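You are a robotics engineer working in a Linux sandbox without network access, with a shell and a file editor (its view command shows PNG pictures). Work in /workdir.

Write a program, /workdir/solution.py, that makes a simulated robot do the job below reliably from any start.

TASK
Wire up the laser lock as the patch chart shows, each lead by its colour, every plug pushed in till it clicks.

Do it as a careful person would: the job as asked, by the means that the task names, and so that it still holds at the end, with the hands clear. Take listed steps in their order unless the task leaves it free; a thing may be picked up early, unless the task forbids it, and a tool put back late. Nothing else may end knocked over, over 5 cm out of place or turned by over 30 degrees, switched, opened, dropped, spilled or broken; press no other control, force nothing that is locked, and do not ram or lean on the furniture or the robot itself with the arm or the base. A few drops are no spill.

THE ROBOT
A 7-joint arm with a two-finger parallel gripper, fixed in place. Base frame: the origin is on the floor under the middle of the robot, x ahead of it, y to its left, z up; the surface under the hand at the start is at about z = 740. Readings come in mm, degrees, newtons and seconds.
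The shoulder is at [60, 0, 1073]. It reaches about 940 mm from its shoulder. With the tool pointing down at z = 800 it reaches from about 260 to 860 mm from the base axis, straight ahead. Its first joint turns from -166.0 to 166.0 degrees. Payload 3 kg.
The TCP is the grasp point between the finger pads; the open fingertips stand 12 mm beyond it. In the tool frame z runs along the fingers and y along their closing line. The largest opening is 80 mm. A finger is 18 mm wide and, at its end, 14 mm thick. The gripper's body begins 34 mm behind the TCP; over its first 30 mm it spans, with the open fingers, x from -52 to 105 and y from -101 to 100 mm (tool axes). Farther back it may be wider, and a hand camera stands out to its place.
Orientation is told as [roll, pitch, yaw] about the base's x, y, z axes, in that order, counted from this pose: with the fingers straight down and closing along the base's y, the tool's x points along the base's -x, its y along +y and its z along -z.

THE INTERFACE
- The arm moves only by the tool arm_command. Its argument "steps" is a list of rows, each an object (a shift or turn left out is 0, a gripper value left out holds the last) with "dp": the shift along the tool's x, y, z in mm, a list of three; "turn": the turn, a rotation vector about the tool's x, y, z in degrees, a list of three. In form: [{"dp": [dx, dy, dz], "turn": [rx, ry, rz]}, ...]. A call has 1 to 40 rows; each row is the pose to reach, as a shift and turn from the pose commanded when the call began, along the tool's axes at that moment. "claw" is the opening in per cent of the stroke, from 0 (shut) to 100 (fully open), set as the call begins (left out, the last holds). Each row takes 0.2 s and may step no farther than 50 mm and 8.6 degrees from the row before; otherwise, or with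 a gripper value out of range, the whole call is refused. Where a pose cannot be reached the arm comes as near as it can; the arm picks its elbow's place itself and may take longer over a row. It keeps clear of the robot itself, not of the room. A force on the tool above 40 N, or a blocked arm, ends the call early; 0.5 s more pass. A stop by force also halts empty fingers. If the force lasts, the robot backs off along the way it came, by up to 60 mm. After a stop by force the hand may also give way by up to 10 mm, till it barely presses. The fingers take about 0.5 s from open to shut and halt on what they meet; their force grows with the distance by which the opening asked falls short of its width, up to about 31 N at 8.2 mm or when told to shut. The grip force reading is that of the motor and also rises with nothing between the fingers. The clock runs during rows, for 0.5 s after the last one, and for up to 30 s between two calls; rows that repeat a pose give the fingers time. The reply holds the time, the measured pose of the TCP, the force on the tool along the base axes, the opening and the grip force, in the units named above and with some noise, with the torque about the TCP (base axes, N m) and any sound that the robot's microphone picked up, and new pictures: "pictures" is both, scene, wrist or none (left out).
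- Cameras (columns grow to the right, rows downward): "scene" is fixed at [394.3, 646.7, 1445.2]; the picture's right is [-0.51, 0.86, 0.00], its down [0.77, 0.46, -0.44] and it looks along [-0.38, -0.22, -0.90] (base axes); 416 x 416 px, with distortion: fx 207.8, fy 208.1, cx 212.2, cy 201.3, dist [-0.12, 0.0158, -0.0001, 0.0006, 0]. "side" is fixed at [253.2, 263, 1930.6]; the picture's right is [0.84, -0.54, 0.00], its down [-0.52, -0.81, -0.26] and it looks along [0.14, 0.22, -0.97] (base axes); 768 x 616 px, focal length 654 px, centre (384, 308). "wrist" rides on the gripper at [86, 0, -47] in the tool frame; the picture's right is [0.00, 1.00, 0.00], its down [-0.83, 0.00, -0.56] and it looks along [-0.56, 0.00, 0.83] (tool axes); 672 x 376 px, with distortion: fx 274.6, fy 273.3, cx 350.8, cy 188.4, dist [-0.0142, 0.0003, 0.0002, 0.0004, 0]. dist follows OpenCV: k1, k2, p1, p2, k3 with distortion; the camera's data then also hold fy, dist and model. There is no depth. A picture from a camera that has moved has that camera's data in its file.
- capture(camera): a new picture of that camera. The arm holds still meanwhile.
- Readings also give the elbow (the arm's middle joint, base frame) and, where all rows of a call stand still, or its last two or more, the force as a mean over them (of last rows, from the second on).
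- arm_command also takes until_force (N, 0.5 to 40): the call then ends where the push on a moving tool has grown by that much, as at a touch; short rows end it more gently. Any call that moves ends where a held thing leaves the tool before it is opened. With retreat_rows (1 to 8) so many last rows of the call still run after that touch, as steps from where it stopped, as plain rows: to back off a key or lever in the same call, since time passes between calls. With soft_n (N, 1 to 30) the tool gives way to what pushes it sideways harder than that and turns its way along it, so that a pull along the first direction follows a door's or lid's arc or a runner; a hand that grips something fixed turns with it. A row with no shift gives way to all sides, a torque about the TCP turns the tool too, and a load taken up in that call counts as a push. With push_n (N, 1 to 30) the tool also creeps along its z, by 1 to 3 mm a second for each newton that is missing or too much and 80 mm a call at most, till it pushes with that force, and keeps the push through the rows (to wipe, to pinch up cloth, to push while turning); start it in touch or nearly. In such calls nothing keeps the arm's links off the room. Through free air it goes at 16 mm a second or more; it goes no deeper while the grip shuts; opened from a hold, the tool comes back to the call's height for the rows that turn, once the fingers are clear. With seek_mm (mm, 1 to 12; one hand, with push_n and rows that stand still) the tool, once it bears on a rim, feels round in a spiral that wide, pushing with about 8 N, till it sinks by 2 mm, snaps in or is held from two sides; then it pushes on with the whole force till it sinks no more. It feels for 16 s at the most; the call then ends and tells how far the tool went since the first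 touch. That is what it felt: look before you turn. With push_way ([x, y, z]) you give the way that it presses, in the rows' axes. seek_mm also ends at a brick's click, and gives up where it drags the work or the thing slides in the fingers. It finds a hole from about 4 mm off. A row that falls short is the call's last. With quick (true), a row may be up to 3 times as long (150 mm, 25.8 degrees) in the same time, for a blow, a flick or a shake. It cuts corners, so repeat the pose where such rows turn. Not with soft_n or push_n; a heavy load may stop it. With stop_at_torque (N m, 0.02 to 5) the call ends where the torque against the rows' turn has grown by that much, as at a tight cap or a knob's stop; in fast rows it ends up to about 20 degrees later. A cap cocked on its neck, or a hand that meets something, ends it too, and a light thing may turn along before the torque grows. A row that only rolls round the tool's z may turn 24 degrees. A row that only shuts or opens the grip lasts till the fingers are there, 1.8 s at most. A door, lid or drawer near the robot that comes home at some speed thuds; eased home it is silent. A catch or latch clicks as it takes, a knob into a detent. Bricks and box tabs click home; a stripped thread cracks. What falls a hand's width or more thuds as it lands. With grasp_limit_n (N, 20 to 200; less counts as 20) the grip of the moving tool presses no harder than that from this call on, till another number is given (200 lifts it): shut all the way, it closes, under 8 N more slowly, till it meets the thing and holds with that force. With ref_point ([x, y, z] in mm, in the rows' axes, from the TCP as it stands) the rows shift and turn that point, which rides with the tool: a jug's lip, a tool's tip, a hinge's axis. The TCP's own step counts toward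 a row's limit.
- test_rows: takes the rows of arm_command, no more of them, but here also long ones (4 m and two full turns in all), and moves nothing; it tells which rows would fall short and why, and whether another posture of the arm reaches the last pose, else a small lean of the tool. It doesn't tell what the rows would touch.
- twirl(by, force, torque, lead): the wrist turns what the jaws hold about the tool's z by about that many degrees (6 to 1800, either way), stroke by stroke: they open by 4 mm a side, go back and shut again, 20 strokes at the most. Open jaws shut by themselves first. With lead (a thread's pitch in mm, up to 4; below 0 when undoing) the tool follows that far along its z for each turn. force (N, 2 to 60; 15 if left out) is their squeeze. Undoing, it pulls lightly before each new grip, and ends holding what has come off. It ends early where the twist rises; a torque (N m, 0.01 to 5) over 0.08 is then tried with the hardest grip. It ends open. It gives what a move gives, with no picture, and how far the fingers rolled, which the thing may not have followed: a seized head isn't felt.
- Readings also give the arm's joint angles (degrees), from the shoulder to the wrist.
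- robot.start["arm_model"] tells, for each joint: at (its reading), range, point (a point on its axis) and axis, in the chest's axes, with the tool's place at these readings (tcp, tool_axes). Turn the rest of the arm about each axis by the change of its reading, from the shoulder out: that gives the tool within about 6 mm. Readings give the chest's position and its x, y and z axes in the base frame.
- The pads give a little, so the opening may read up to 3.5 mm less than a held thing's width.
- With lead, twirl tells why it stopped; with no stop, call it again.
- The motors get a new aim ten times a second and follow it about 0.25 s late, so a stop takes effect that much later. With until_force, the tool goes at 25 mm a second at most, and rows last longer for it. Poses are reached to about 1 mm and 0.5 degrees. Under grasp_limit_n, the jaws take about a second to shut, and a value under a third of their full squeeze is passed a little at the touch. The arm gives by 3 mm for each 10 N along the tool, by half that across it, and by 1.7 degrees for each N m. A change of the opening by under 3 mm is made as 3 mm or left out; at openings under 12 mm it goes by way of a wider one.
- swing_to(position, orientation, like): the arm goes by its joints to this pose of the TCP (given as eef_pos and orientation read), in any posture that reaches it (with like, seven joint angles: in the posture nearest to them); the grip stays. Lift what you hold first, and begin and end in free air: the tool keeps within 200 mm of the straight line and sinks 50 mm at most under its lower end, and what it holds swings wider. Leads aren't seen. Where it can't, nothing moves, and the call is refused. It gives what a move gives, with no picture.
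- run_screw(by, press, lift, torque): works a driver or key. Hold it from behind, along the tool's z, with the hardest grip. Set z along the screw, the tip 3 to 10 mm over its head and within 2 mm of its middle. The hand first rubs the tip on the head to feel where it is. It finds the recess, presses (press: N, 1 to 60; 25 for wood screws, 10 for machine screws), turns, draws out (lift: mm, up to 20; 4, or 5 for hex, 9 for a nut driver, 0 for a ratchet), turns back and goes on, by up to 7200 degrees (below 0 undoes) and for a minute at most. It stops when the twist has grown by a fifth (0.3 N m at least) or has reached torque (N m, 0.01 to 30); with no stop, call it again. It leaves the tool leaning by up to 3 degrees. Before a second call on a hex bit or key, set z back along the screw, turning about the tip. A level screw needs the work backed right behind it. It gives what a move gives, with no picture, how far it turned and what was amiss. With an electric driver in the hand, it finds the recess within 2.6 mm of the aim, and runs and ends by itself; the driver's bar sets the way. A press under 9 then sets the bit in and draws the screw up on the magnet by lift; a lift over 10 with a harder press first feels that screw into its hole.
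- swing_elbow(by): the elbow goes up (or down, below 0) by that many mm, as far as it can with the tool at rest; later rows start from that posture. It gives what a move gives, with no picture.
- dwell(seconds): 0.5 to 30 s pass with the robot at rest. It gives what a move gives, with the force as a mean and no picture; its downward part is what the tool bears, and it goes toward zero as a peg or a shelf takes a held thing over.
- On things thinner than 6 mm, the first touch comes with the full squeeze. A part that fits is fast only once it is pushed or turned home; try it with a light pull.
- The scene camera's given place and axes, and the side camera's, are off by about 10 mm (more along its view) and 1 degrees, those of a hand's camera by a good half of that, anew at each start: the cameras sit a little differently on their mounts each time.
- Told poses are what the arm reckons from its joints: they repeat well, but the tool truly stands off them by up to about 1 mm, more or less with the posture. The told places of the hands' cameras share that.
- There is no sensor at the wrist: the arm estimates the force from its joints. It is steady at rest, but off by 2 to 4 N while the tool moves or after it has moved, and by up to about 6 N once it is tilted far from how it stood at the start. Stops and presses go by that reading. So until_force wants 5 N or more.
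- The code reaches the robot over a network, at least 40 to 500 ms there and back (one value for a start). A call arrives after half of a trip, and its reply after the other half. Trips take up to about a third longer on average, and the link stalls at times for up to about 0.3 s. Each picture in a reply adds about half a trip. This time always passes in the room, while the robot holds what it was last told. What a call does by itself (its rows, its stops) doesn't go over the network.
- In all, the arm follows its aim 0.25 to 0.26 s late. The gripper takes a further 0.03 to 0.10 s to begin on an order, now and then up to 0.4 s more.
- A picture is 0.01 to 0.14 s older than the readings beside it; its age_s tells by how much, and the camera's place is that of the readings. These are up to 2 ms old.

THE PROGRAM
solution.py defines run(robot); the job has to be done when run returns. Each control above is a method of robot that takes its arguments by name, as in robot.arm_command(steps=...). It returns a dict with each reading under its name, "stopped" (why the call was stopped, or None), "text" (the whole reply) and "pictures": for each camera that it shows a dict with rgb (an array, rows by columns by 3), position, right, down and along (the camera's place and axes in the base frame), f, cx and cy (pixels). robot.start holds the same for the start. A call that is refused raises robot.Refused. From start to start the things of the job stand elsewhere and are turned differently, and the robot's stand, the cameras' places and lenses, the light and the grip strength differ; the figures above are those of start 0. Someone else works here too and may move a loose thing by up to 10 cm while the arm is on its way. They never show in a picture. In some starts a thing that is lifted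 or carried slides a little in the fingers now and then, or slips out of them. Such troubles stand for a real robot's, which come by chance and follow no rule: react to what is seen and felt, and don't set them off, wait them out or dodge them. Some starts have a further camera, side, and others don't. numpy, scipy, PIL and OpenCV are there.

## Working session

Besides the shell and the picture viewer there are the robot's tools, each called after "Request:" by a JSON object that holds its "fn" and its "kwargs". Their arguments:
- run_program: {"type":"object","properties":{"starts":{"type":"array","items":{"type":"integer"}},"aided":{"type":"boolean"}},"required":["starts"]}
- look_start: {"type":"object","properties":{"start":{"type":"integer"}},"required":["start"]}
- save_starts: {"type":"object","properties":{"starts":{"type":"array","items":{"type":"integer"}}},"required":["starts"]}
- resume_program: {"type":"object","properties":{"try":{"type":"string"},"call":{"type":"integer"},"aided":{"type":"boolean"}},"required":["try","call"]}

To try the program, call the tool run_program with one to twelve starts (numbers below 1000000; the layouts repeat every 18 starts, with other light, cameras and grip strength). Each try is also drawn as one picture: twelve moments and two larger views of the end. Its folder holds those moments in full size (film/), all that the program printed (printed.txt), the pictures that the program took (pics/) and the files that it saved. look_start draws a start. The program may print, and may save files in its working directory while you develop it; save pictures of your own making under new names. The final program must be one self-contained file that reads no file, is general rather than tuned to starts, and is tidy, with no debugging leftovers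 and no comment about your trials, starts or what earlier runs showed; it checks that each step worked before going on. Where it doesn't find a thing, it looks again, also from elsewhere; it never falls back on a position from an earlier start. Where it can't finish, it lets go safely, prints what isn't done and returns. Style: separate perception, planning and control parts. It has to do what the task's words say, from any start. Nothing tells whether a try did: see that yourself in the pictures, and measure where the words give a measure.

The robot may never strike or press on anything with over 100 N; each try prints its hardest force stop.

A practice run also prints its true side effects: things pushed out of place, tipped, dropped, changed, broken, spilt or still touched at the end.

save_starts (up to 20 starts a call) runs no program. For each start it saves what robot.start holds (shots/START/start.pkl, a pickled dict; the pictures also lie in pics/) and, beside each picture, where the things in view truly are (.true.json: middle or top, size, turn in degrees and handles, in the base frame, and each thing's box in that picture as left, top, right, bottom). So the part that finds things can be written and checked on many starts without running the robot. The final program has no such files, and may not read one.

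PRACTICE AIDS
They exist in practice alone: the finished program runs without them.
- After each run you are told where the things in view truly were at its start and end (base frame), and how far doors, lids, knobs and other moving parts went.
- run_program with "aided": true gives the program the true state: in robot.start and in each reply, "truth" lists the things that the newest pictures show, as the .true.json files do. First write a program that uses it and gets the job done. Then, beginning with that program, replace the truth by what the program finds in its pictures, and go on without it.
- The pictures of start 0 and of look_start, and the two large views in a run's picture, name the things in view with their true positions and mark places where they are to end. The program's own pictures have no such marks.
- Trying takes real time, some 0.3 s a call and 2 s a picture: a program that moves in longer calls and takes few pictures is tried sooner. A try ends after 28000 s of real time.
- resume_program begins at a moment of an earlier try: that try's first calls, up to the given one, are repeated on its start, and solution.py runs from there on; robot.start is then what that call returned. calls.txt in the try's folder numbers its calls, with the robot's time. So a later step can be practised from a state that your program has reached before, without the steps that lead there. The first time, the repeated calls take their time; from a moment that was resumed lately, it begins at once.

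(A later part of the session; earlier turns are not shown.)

View /workdir/v/side0.png

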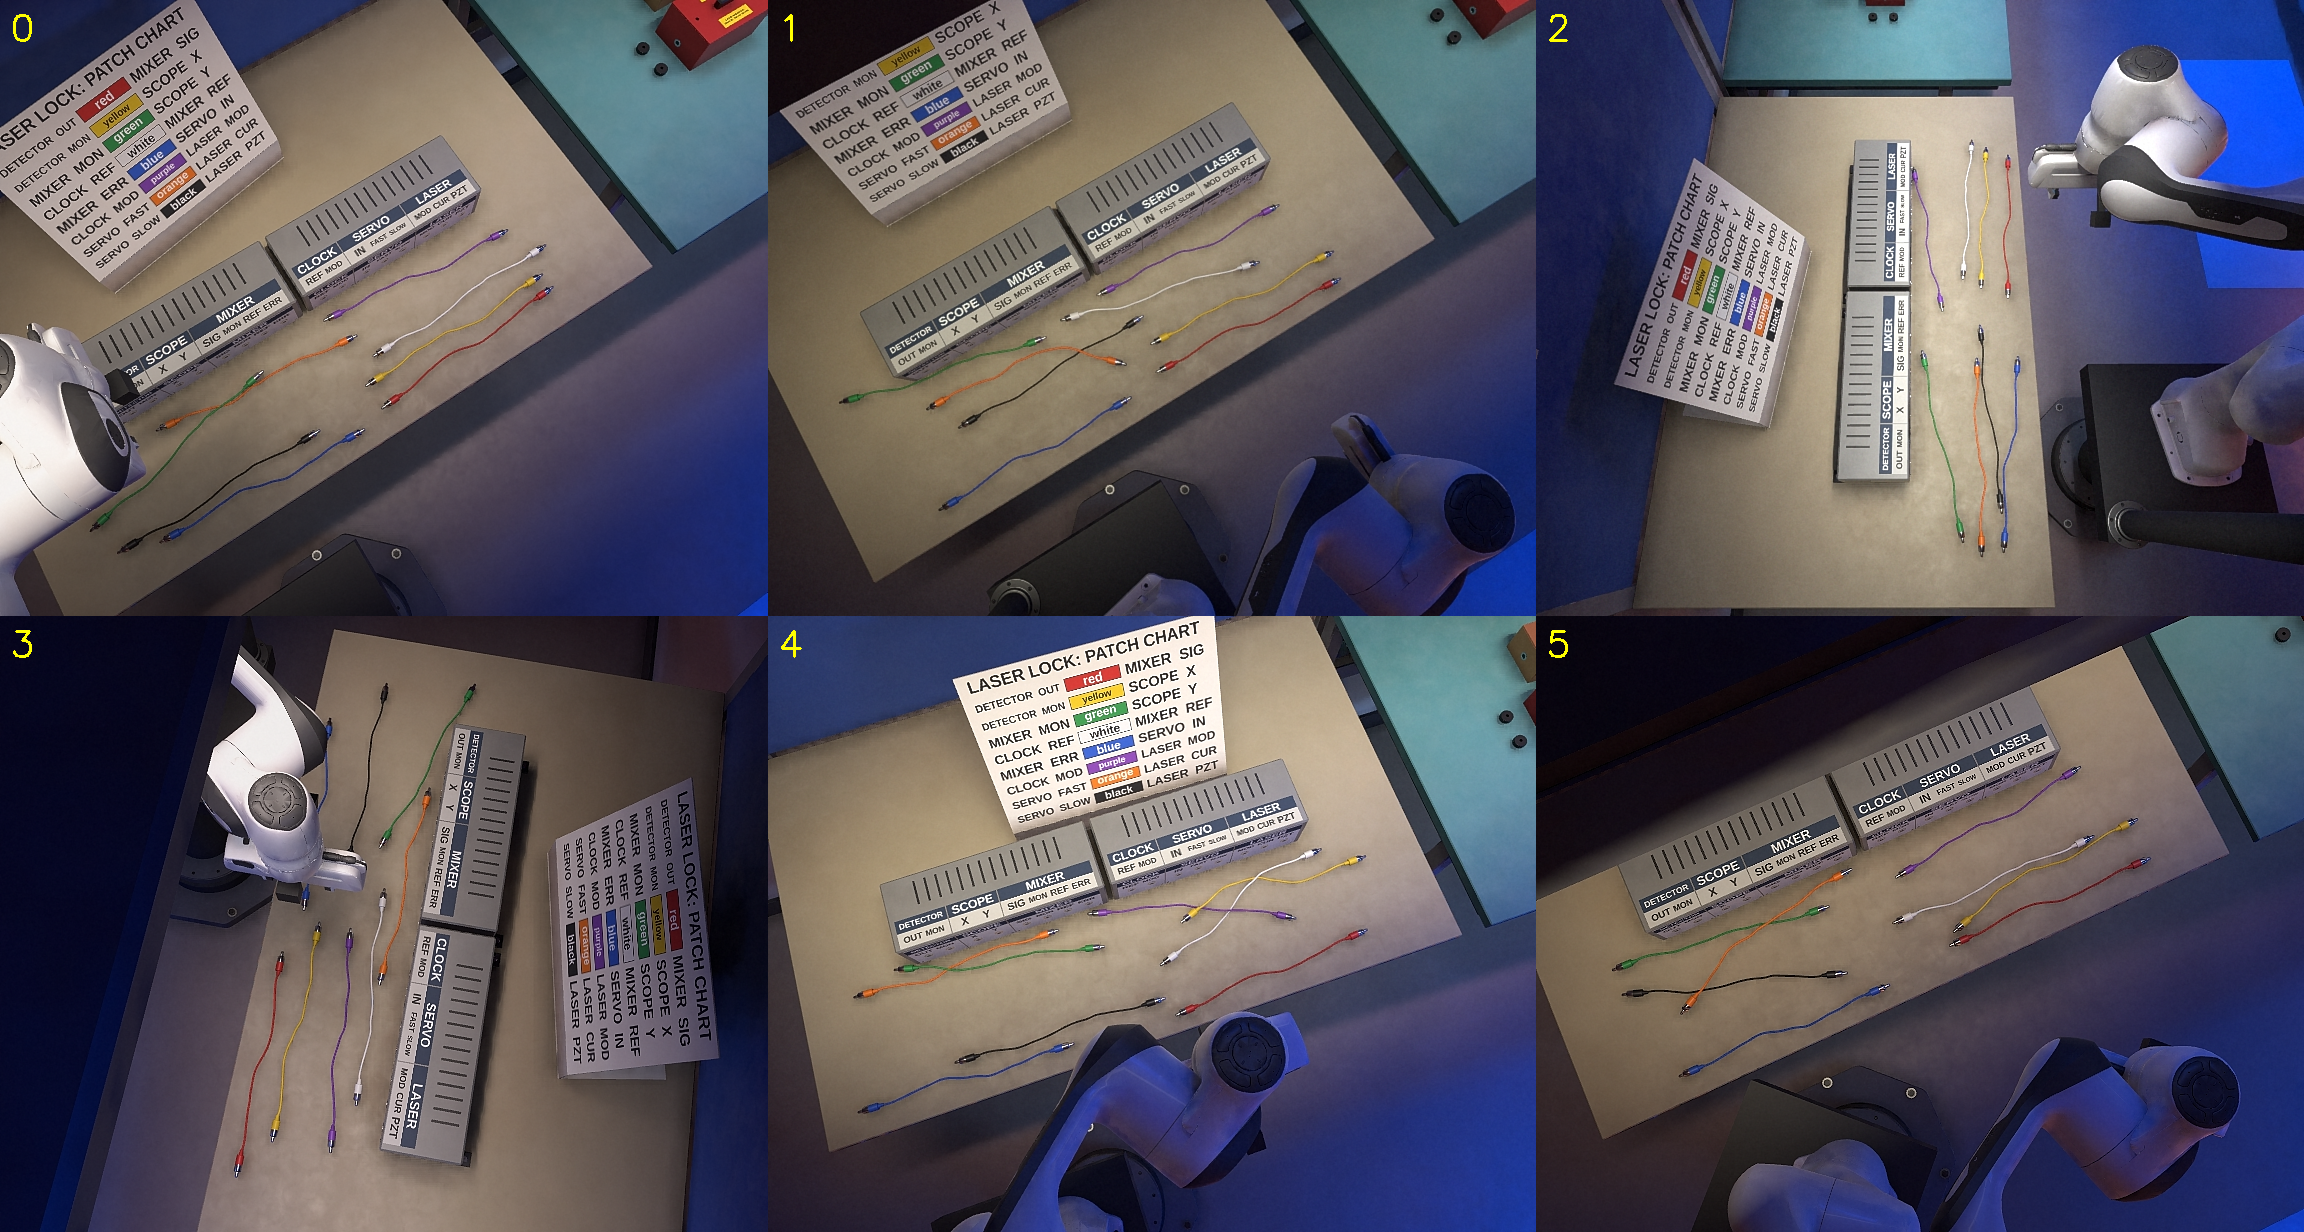

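View /workdir/v/side1.png

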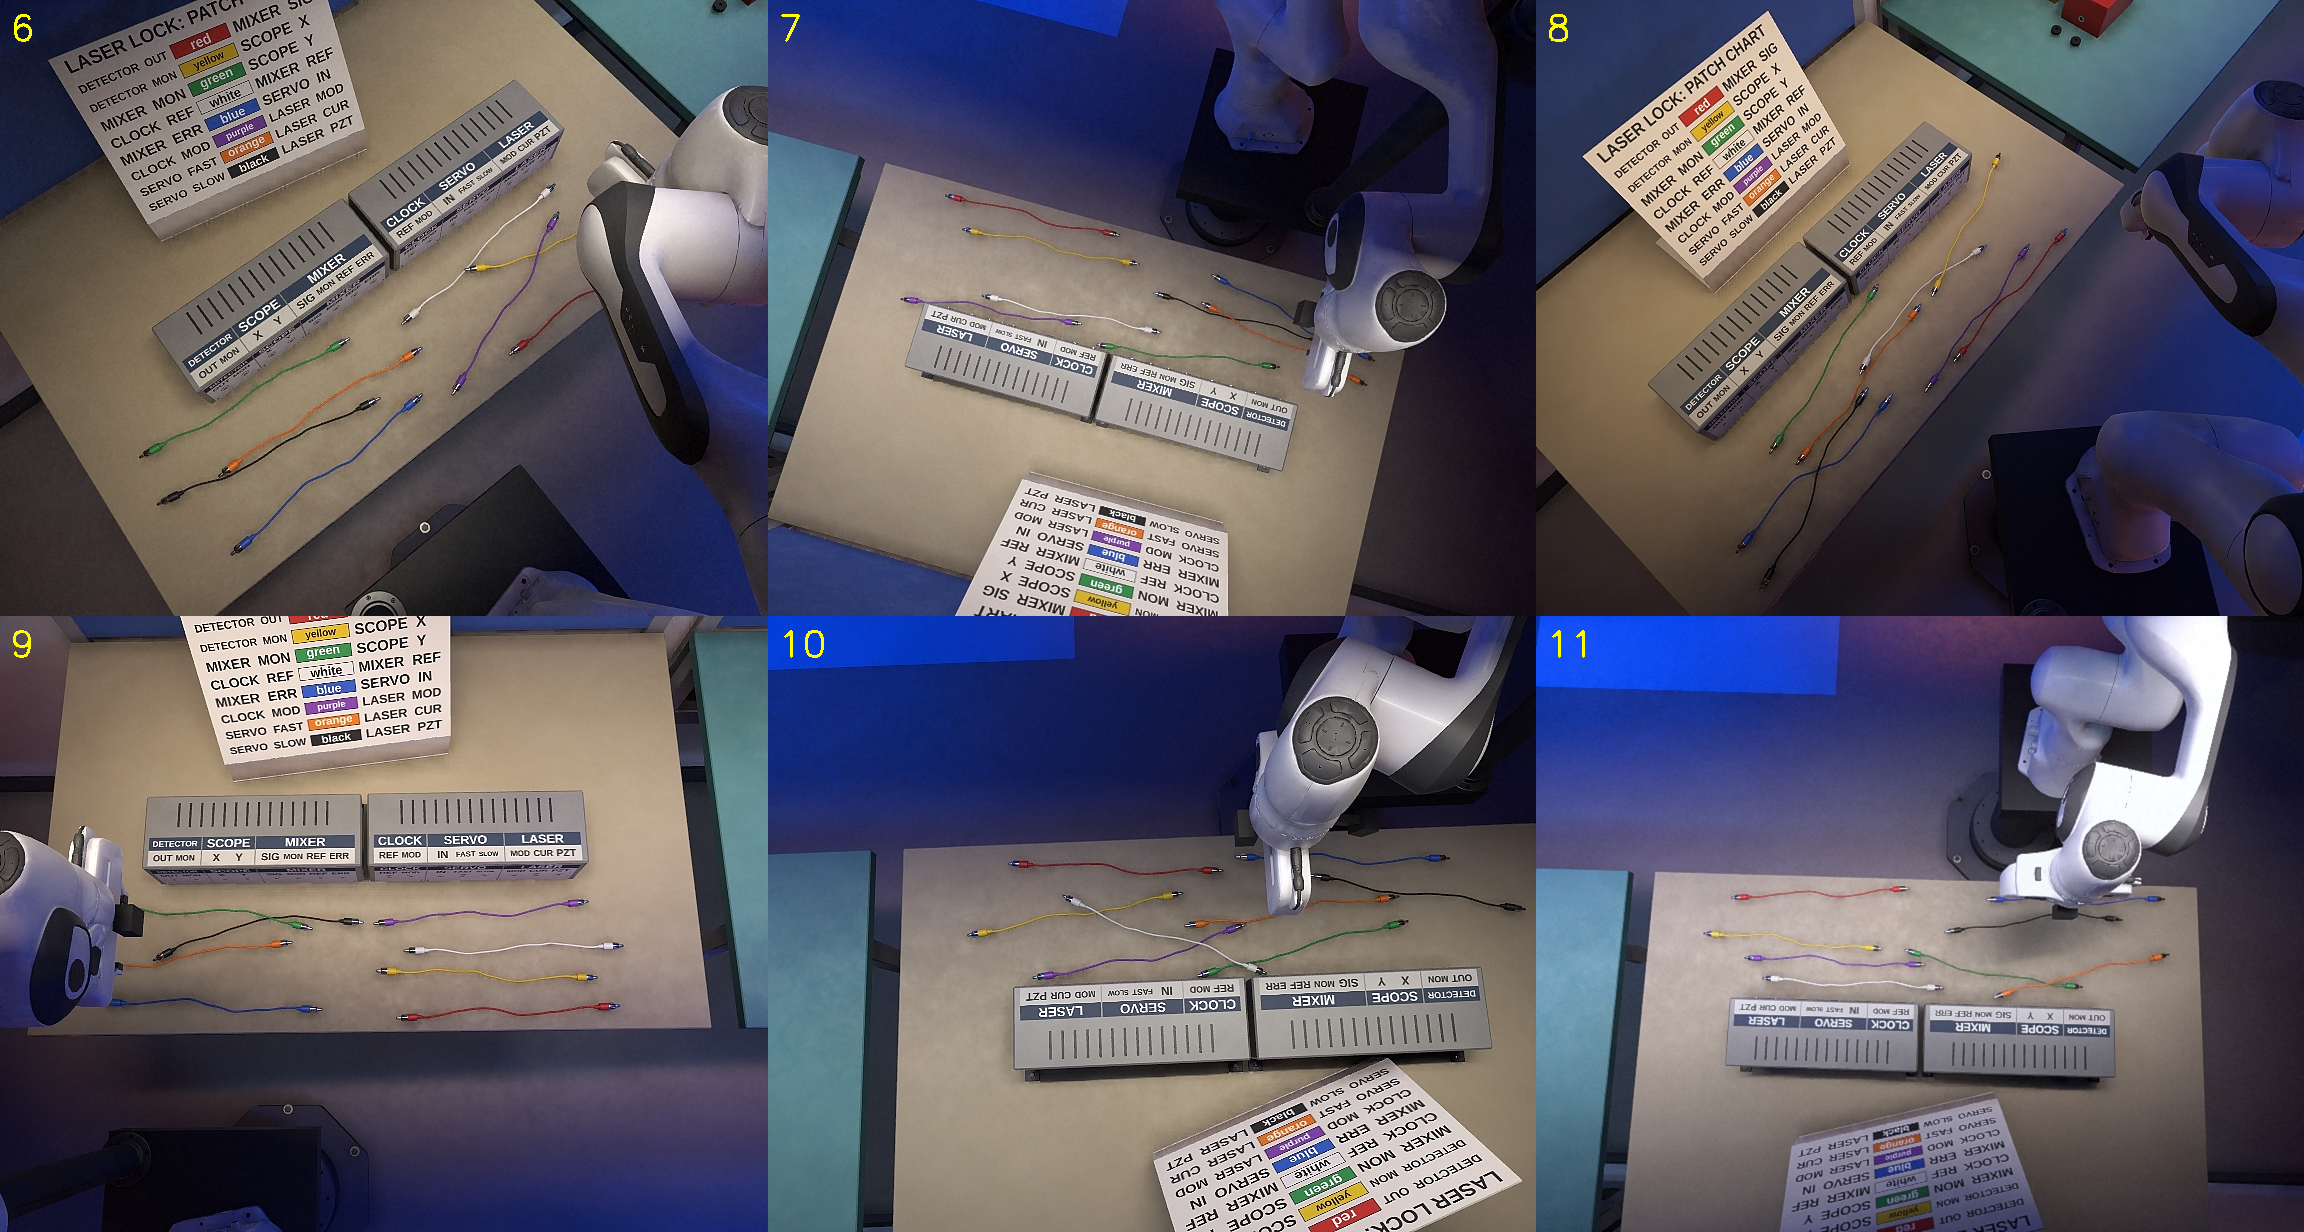

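View /workdir/v/side2.png

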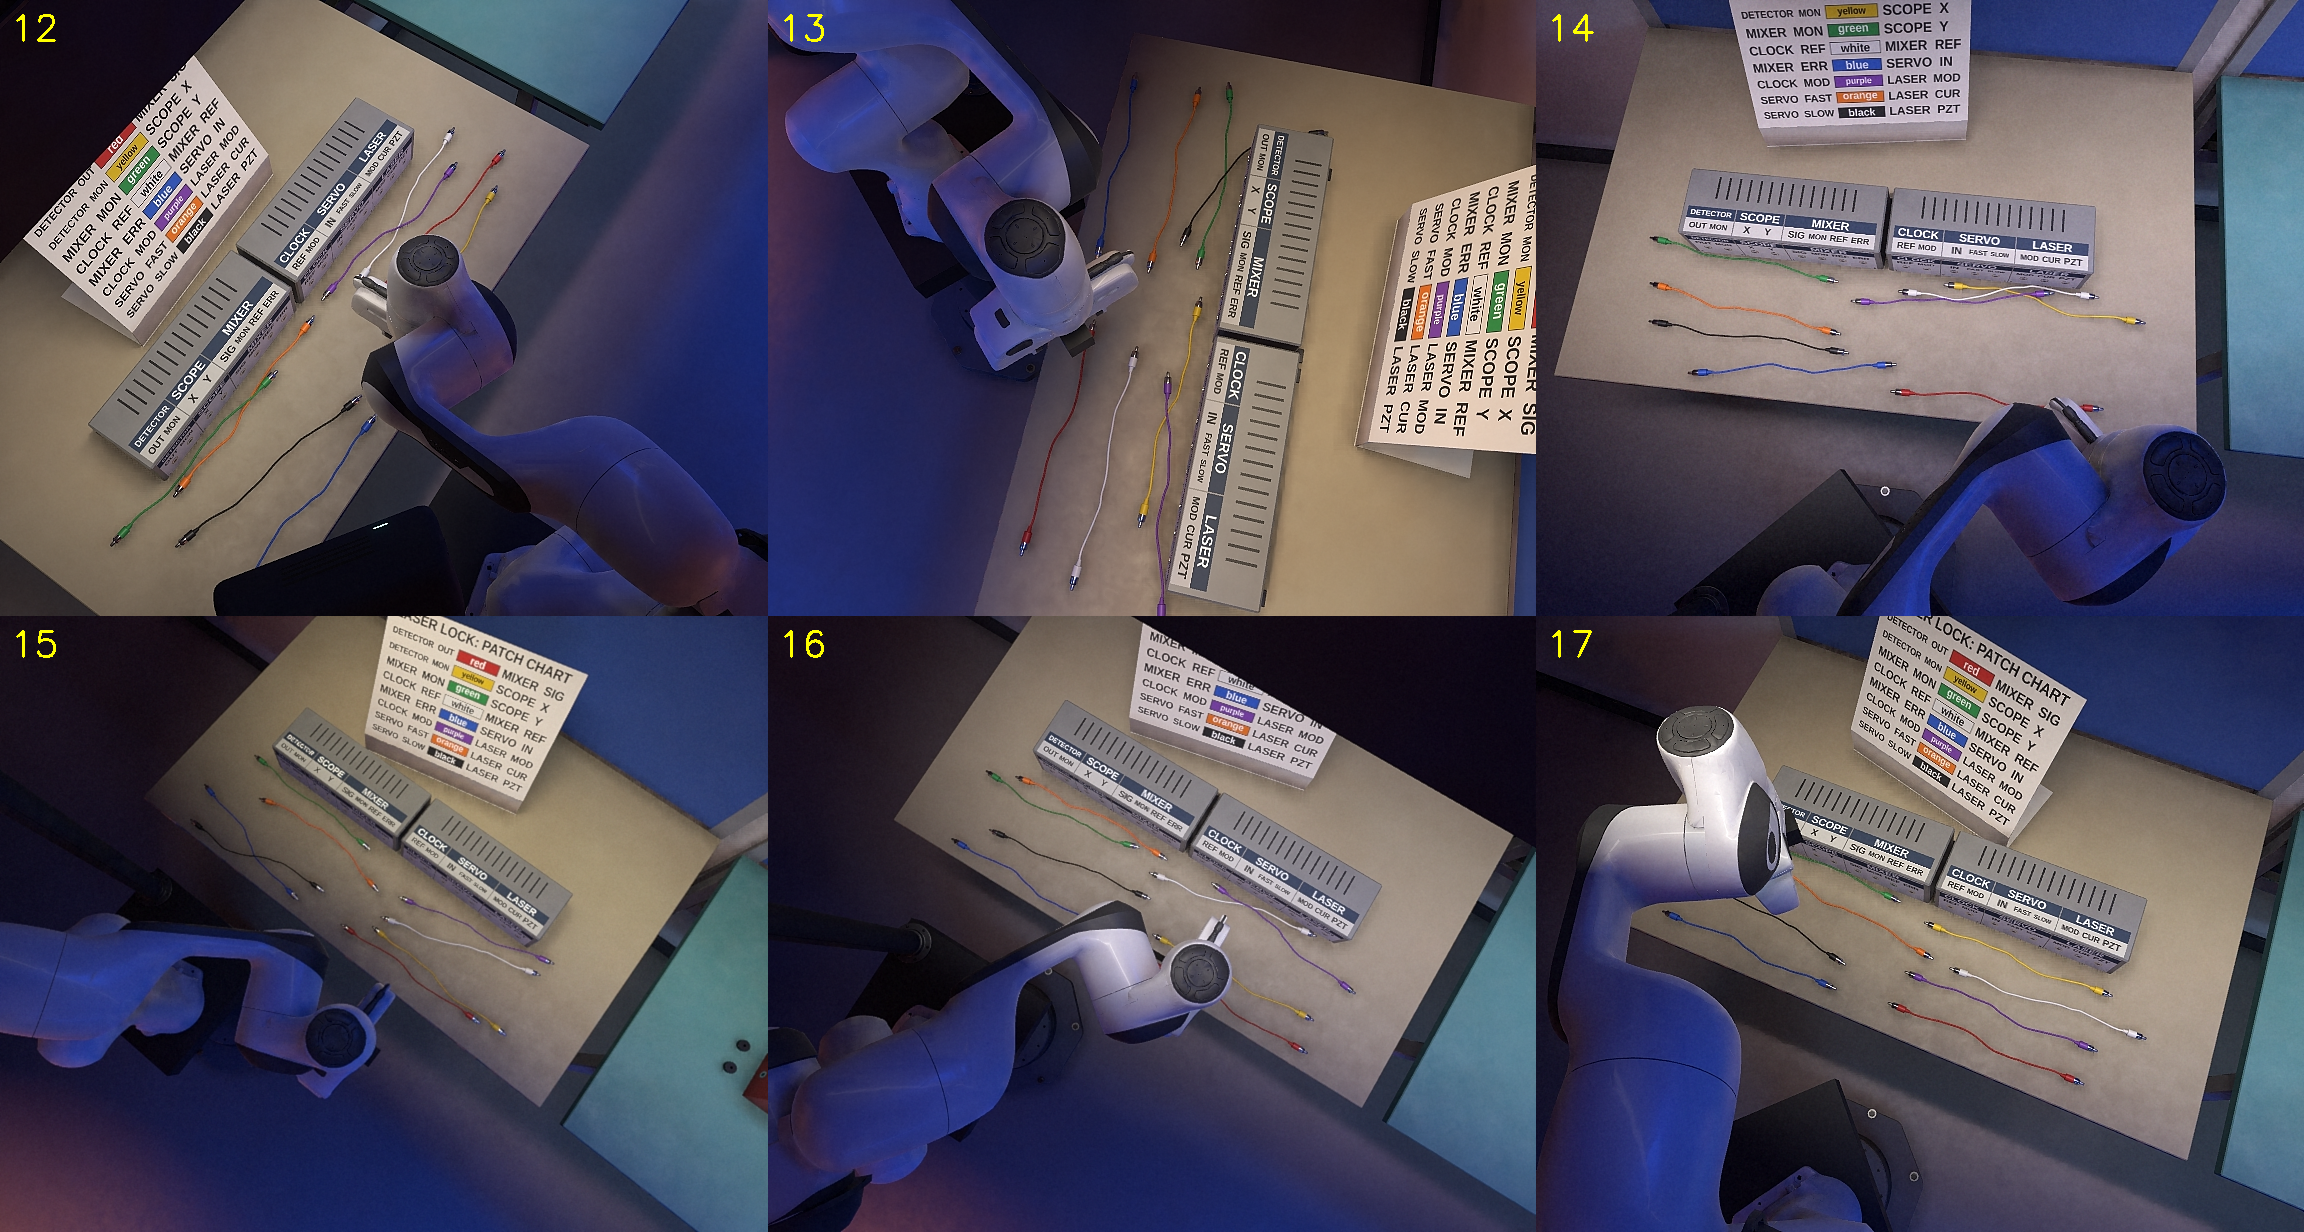

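```bash
cd /workdir; python3 -c "
import cv2, numpy as np, pickle, json
ims=[cv2.imread(f'shots/{i}/pics/000_scene.png') for i in range(18)]
print([im.shape for im in ims])
ims=[cv2.resize(im,(416,416)) for im in ims]
for i,im in enumerate(ims): cv2.putText(im,str(i),(10,40),0,1.2,(0,255,255),2)
cv2.imwrite(f'v/scene.png',np.vstack([np.hstack(ims[r*6:r*6+6]) for r in range(3)]))
ims=[cv2.imread(f'shots/{i}/pics/000_wrist.png') for i in range(18)]
print([im.shape for im in ims])
ims=[cv2.resize(im,(504,282)) for im in ims]
for i,im in enumerate(ims): cv2.putText(im,str(i),(10,40),0,1.2,(0,255,255),2)
ims+= [ims[0]*0]*2
cv2.imwrite(f'v/wrist.png',np.vstack([np.hstack(ims[r*4:r*4+4]) for r in range(5)]))
np.set_printoptions(precision=2,suppress=True,linewidth=200)
for i in range(18):
    s=pickle.load(open(f'shots/{i}/start.pkl','rb'))
    print(i,s['eef_pos'],s['orientation'],s['joint angles'],s['chest position'], s['arm_model']['point'][0])
    w=s['pictures']['wrist']; print('   ',w['position']-s['eef_pos'],w['along'],w['f'],w['cx'],w['cy'],w['dist'])
    w=s['pictures']['scene']; print('   ',w['position'],w['along'],w['f'],w['cx'],w['cy'])
    names=set()
    for c in ('scene','side','wrist'):
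        for t in json.load(open(f'shots/{i}/pics/000_{c}.true.json'))['things']: names.add(t['name'])
    print('   ',[n for n in names if 'plug' not in n and 'lead' not in n])
"
```

```text
[(416, 416, 3), (416, 416, 3), (416, 416, 3), (416, 416, 3), (416, 416, 3), (416, 416, 3), (416, 416, 3), (416, 416, 3), (416, 416, 3), (416, 416, 3), (416, 416, 3), (416, 416, 3), (416, 416, 3), (416, 416, 3), (416, 416, 3), (416, 416, 3), (416, 416, 3), (416, 416, 3)]
[(376, 672, 3), (376, 672, 3), (376, 672, 3), (376, 672, 3), (376, 672, 3), (376, 672, 3), (376, 672, 3), (376, 672, 3), (376, 672, 3), (376, 672, 3), (376, 672, 3), (376, 672, 3), (376, 672, 3), (376, 672, 3), (376, 672, 3), (376, 672, 3), (376, 672, 3), (376, 672, 3)]
0 [14.9, 522.1, 1107.3] [0.0, 0.0, 0.0] [58.1, -6.8, 35.5, 119.6, 4.3, 66.1, 91.6] [-0.0, 0.0, 1073.1] [60.0, 0.0, 0.0]
    [-85.8  -0.1  46.5] [ 0.56  0.   -0.83] 274.6 350.8 188.4 [-0.01  0.    0.    0.    0.  ]
    [ 394.3  646.7 1445.2] [-0.38 -0.22 -0.9 ] 207.8 212.2 201.3
    []
1 [414.7, 93.2, 1045.3] [-0.1, 0.0, 0.1] [14.1, -30.6, 0.6, 152.8, 0.3, 57.9, 14.4] [0.2, -0.0, 1073.0] [60.0, 0.0, 0.0]
    [-85.9  -0.1  46.3] [ 0.56 -0.   -0.83] 274.6 350.8 188.4 [-0.01  0.    0.    0.    0.  ]
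    [ 219.3  495.5 1444.5] [-0.05 -0.3  -0.95] 226.3 212.2 201.3
    []
2 [376.1, 306.6, 1090.2] [0.0, 0.0, 0.0] [42.6, -19.4, 1.4, 136.5, 0.5, 62.9, 43.7] [-0.1, -0.0, 1073.0] [60.0, 0.0, 0.0]
    [-85.8  -0.1  46.5] [ 0.56  0.   -0.83] 274.6 350.8 188.4 [-0.01  0.    0.    0.    0.  ]
    [ 221.3  497.2 1444. ] [ 0.09 -0.18 -0.98] 238.9 212.2 201.3
    []
3 [372.7, 418.1, 1036.0] [0.1, 0.0, -0.1] [52.9, -2.2, 0.3, 126.6, 0.1, 55.5, 53.3] [0.1, -0.2, 1072.9] [60.0, 0.0, 0.0]
    [-85.8   0.   46.2] [ 0.56  0.   -0.83] 274.6 350.8 188.4 [-0.01  0.    0.    0.    0.  ]
    [  53.1  646.1 1444.6] [ 0.2  -0.25 -0.95] 217.5 212.2 201.3
    []
4 [249.6, -310.8, 1043.3] [-0.1, 0.0, 0.0] [-55.4, -31.2, -3.1, 153.5, -1.9, 57.5, -57.1] [-0.0, 0.1, 1072.9] [60.0, 0.0, 0.0]
    [-85.6   0.3  46.4] [ 0.56 -0.   -0.83] 274.6 350.8 188.4 [-0.01  0.    0.    0.    0.  ]
    [ 401.5 -500.3 1283.8] [ 0.1  -0.02 -0.99] 188.2 212.2 201.3
    []
5 [371.3, -312.5, 1124.8] [0.0, 0.0, 0.0] [5.3, -29.6, -43.5, 131.6, -21.0, 72.0, -27.5] [-0.1, -0.1, 1073.1] [60.0, 0.0, 0.0]
    [-86.   -0.1  46.6] [ 0.56  0.   -0.83] 274.6 350.8 188.4 [-0.01  0.    0.    0.    0.  ]
    [  54.7  491.7 1447.2] [ 0.32 -0.55 -0.77] 214.5 212.2 201.3
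    []
6 [369.0, 332.1, 1113.5] [0.0, 0.0, -0.1] [46.3, -18.0, 0.8, 131.7, 0.2, 66.3, 47.0] [0.0, -0.1, 1073.0] [60.0, 0.0, 0.0]
    [-85.8   0.2  46.4] [ 0.56 -0.   -0.83] 274.6 350.8 188.4 [-0.01  0.    0.    0.    0.  ]
    [  52.7  500.9 1444.1] [ 0.18  0.06 -0.98] 205.2 212.2 201.3
    []
7 [-112.8, 482.9, 1113.5] [0.0, 0.0, 0.0] [61.9, -11.1, 45.1, 120.9, 8.5, 67.2, 103.1] [0.1, -0.1, 1073.0] [60.0, 0.0, 0.0]
    [-85.6  -0.2  46.9] [ 0.56  0.   -0.83] 274.6 350.8 188.4 [-0.01  0.    0.    0.    0.  ]
    [ 216.5  644.  1445.4] [-0.23 -0.4  -0.89] 231.0 212.2 201.3
    []
8 [397.4, -62.6, 1066.3] [0.0, 0.0, 0.1] [-9.0, -37.0, -1.4, 154.1, -0.9, 62.8, -9.7] [-0.1, -0.0, 1072.9] [60.0, 0.0, 0.0]
    [-85.8   0.   46.3] [ 0.56  0.   -0.83] 274.6 350.8 188.4 [-0.01  0.    0.    0.    0.  ]
    [  55.4  496.8 1445.1] [ 0.36 -0.21 -0.91] 188.2 212.2 201.3
    []
9 [-61.3, 489.3, 1095.0] [0.0, 0.0, -0.1] [38.7, -18.2, 60.4, 124.2, 17.3, 66.0, 90.7] [0.0, -0.2, 1073.0] [60.0, 0.0, 0.0]
    [-85.7   0.   46.5] [ 0.56  0.   -0.83] 274.6 350.8 188.4 [-0.01  0.    0.    0.    0.  ]
    [ 397.   643.4 1285.6] [-0.2  -0.44 -0.87] 188.2 212.2 201.3
    []
10 [304.2, 418.9, 1125.4] [0.0, 0.0, -0.1] [59.7, -12.9, 0.0, 124.8, 0.0, 68.0, 59.8] [0.2, -0.0, 1073.1] [60.0, 0.0, 0.0]
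    [-85.6   0.1  46.7] [ 0.56 -0.   -0.83] 274.6 350.8 188.4 [-0.01  0.    0.    0.    0.  ]
    [ 397.6  640.1 1287.7] [-0.16 -0.66 -0.74] 214.5 212.2 201.3
    []
11 [413.9, -80.2, 1039.9] [-0.1, -0.1, 0.0] [-11.7, -31.1, -1.0, 154.0, -0.7, 57.0, -12.3] [-0.2, 0.0, 1073.1] [60.0, 0.0, 0.0]
    [-85.5   0.2  46.6] [ 0.56 -0.   -0.83] 274.6 350.8 188.4 [-0.01  0.    0.    0.    0.  ]
    [ 226.4 -643.2 1287. ] [ 0.43  0.45 -0.79] 207.2 212.2 201.3
    []
12 [200.8, 331.7, 1064.3] [-0.1, 0.2, 0.1] [66.6, -33.2, 0.3, 151.7, 0.3, 61.6, 66.6] [-0.1, -0.1, 1072.9] [60.0, 0.0, 0.0]
    [-85.6  -0.1  46.7] [ 0.56 -0.   -0.83] 274.6 350.8 188.4 [-0.01  0.    0.    0.    0.  ]
    [  52.3  644.6 1445. ] [ 0.15 -0.36 -0.92] 222.9 212.2 201.3
    []
13 [456.8, 51.5, 1031.9] [0.0, 0.1, -0.1] [7.3, -23.0, 0.1, 148.7, 0.1, 54.4, 7.4] [-0.1, 0.1, 1072.9] [60.0, 0.0, 0.0]
    [-86.6   0.3  46.5] [ 0.56  0.   -0.83] 274.6 350.8 188.4 [-0.01  0.    0.    0.    0.  ]
    [ 223.   496.4 1284.5] [ 0.19 -0.24 -0.95] 188.2 212.2 201.3
    []
14 [442.1, -19.1, 1104.5] [0.0, 0.0, -0.1] [-0.5, -30.8, -2.1, 143.9, -1.1, 66.9, -1.8] [0.0, -0.1, 1073.1] [60.0, 0.0, 0.0]
    [-85.6   0.1  46.8] [ 0.56 -0.   -0.83] 274.6 350.8 188.4 [-0.01  0.    0.    0.    0.  ]
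    [  55.3  504.  1285.3] [ 0.35  0.26 -0.9 ] 188.2 212.2 201.3
    []
15 [453.2, 203.7, 1032.0] [-0.1, 0.1, 0.0] [26.8, -15.2, 0.6, 141.4, 0.1, 53.9, 27.3] [-0.0, 0.0, 1073.0] [60.0, 0.0, 0.0]
    [-85.9   0.3  46.5] [ 0.56 -0.   -0.83] 274.6 350.8 188.4 [-0.01  0.    0.    0.    0.  ]
    [ 220.4  642.6 1445.6] [ 0.03 -0.49 -0.87] 229.0 212.2 201.3
    []
16 [375.7, 414.5, 1024.9] [-0.1, 0.0, 0.0] [52.4, -1.5, 0.3, 127.5, 0.0, 54.0, 52.7] [0.2, -0.1, 1072.9] [60.0, 0.0, 0.0]
    [-85.8  -0.1  46.4] [ 0.56 -0.   -0.83] 274.6 350.8 188.4 [-0.01  0.    0.    0.    0.  ]
    [  53.2  647.2 1444.4] [ 0.21 -0.19 -0.96] 223.0 212.2 201.3
    []
17 [223.4, 489.9, 1111.3] [0.0, 0.1, -0.1] [70.6, -7.0, 0.9, 120.6, 0.2, 66.3, 71.5] [0.1, 0.0, 1072.9] [60.0, 0.0, 0.0]
    [-85.8   0.   46.6] [ 0.56 -0.   -0.83] 274.6 350.8 188.4 [-0.01  0.    0.    0.    0.  ]
    [ 398.5 -487.1 1451. ] [-0.1   0.85 -0.52] 263.8 212.2 201.3
    []
```

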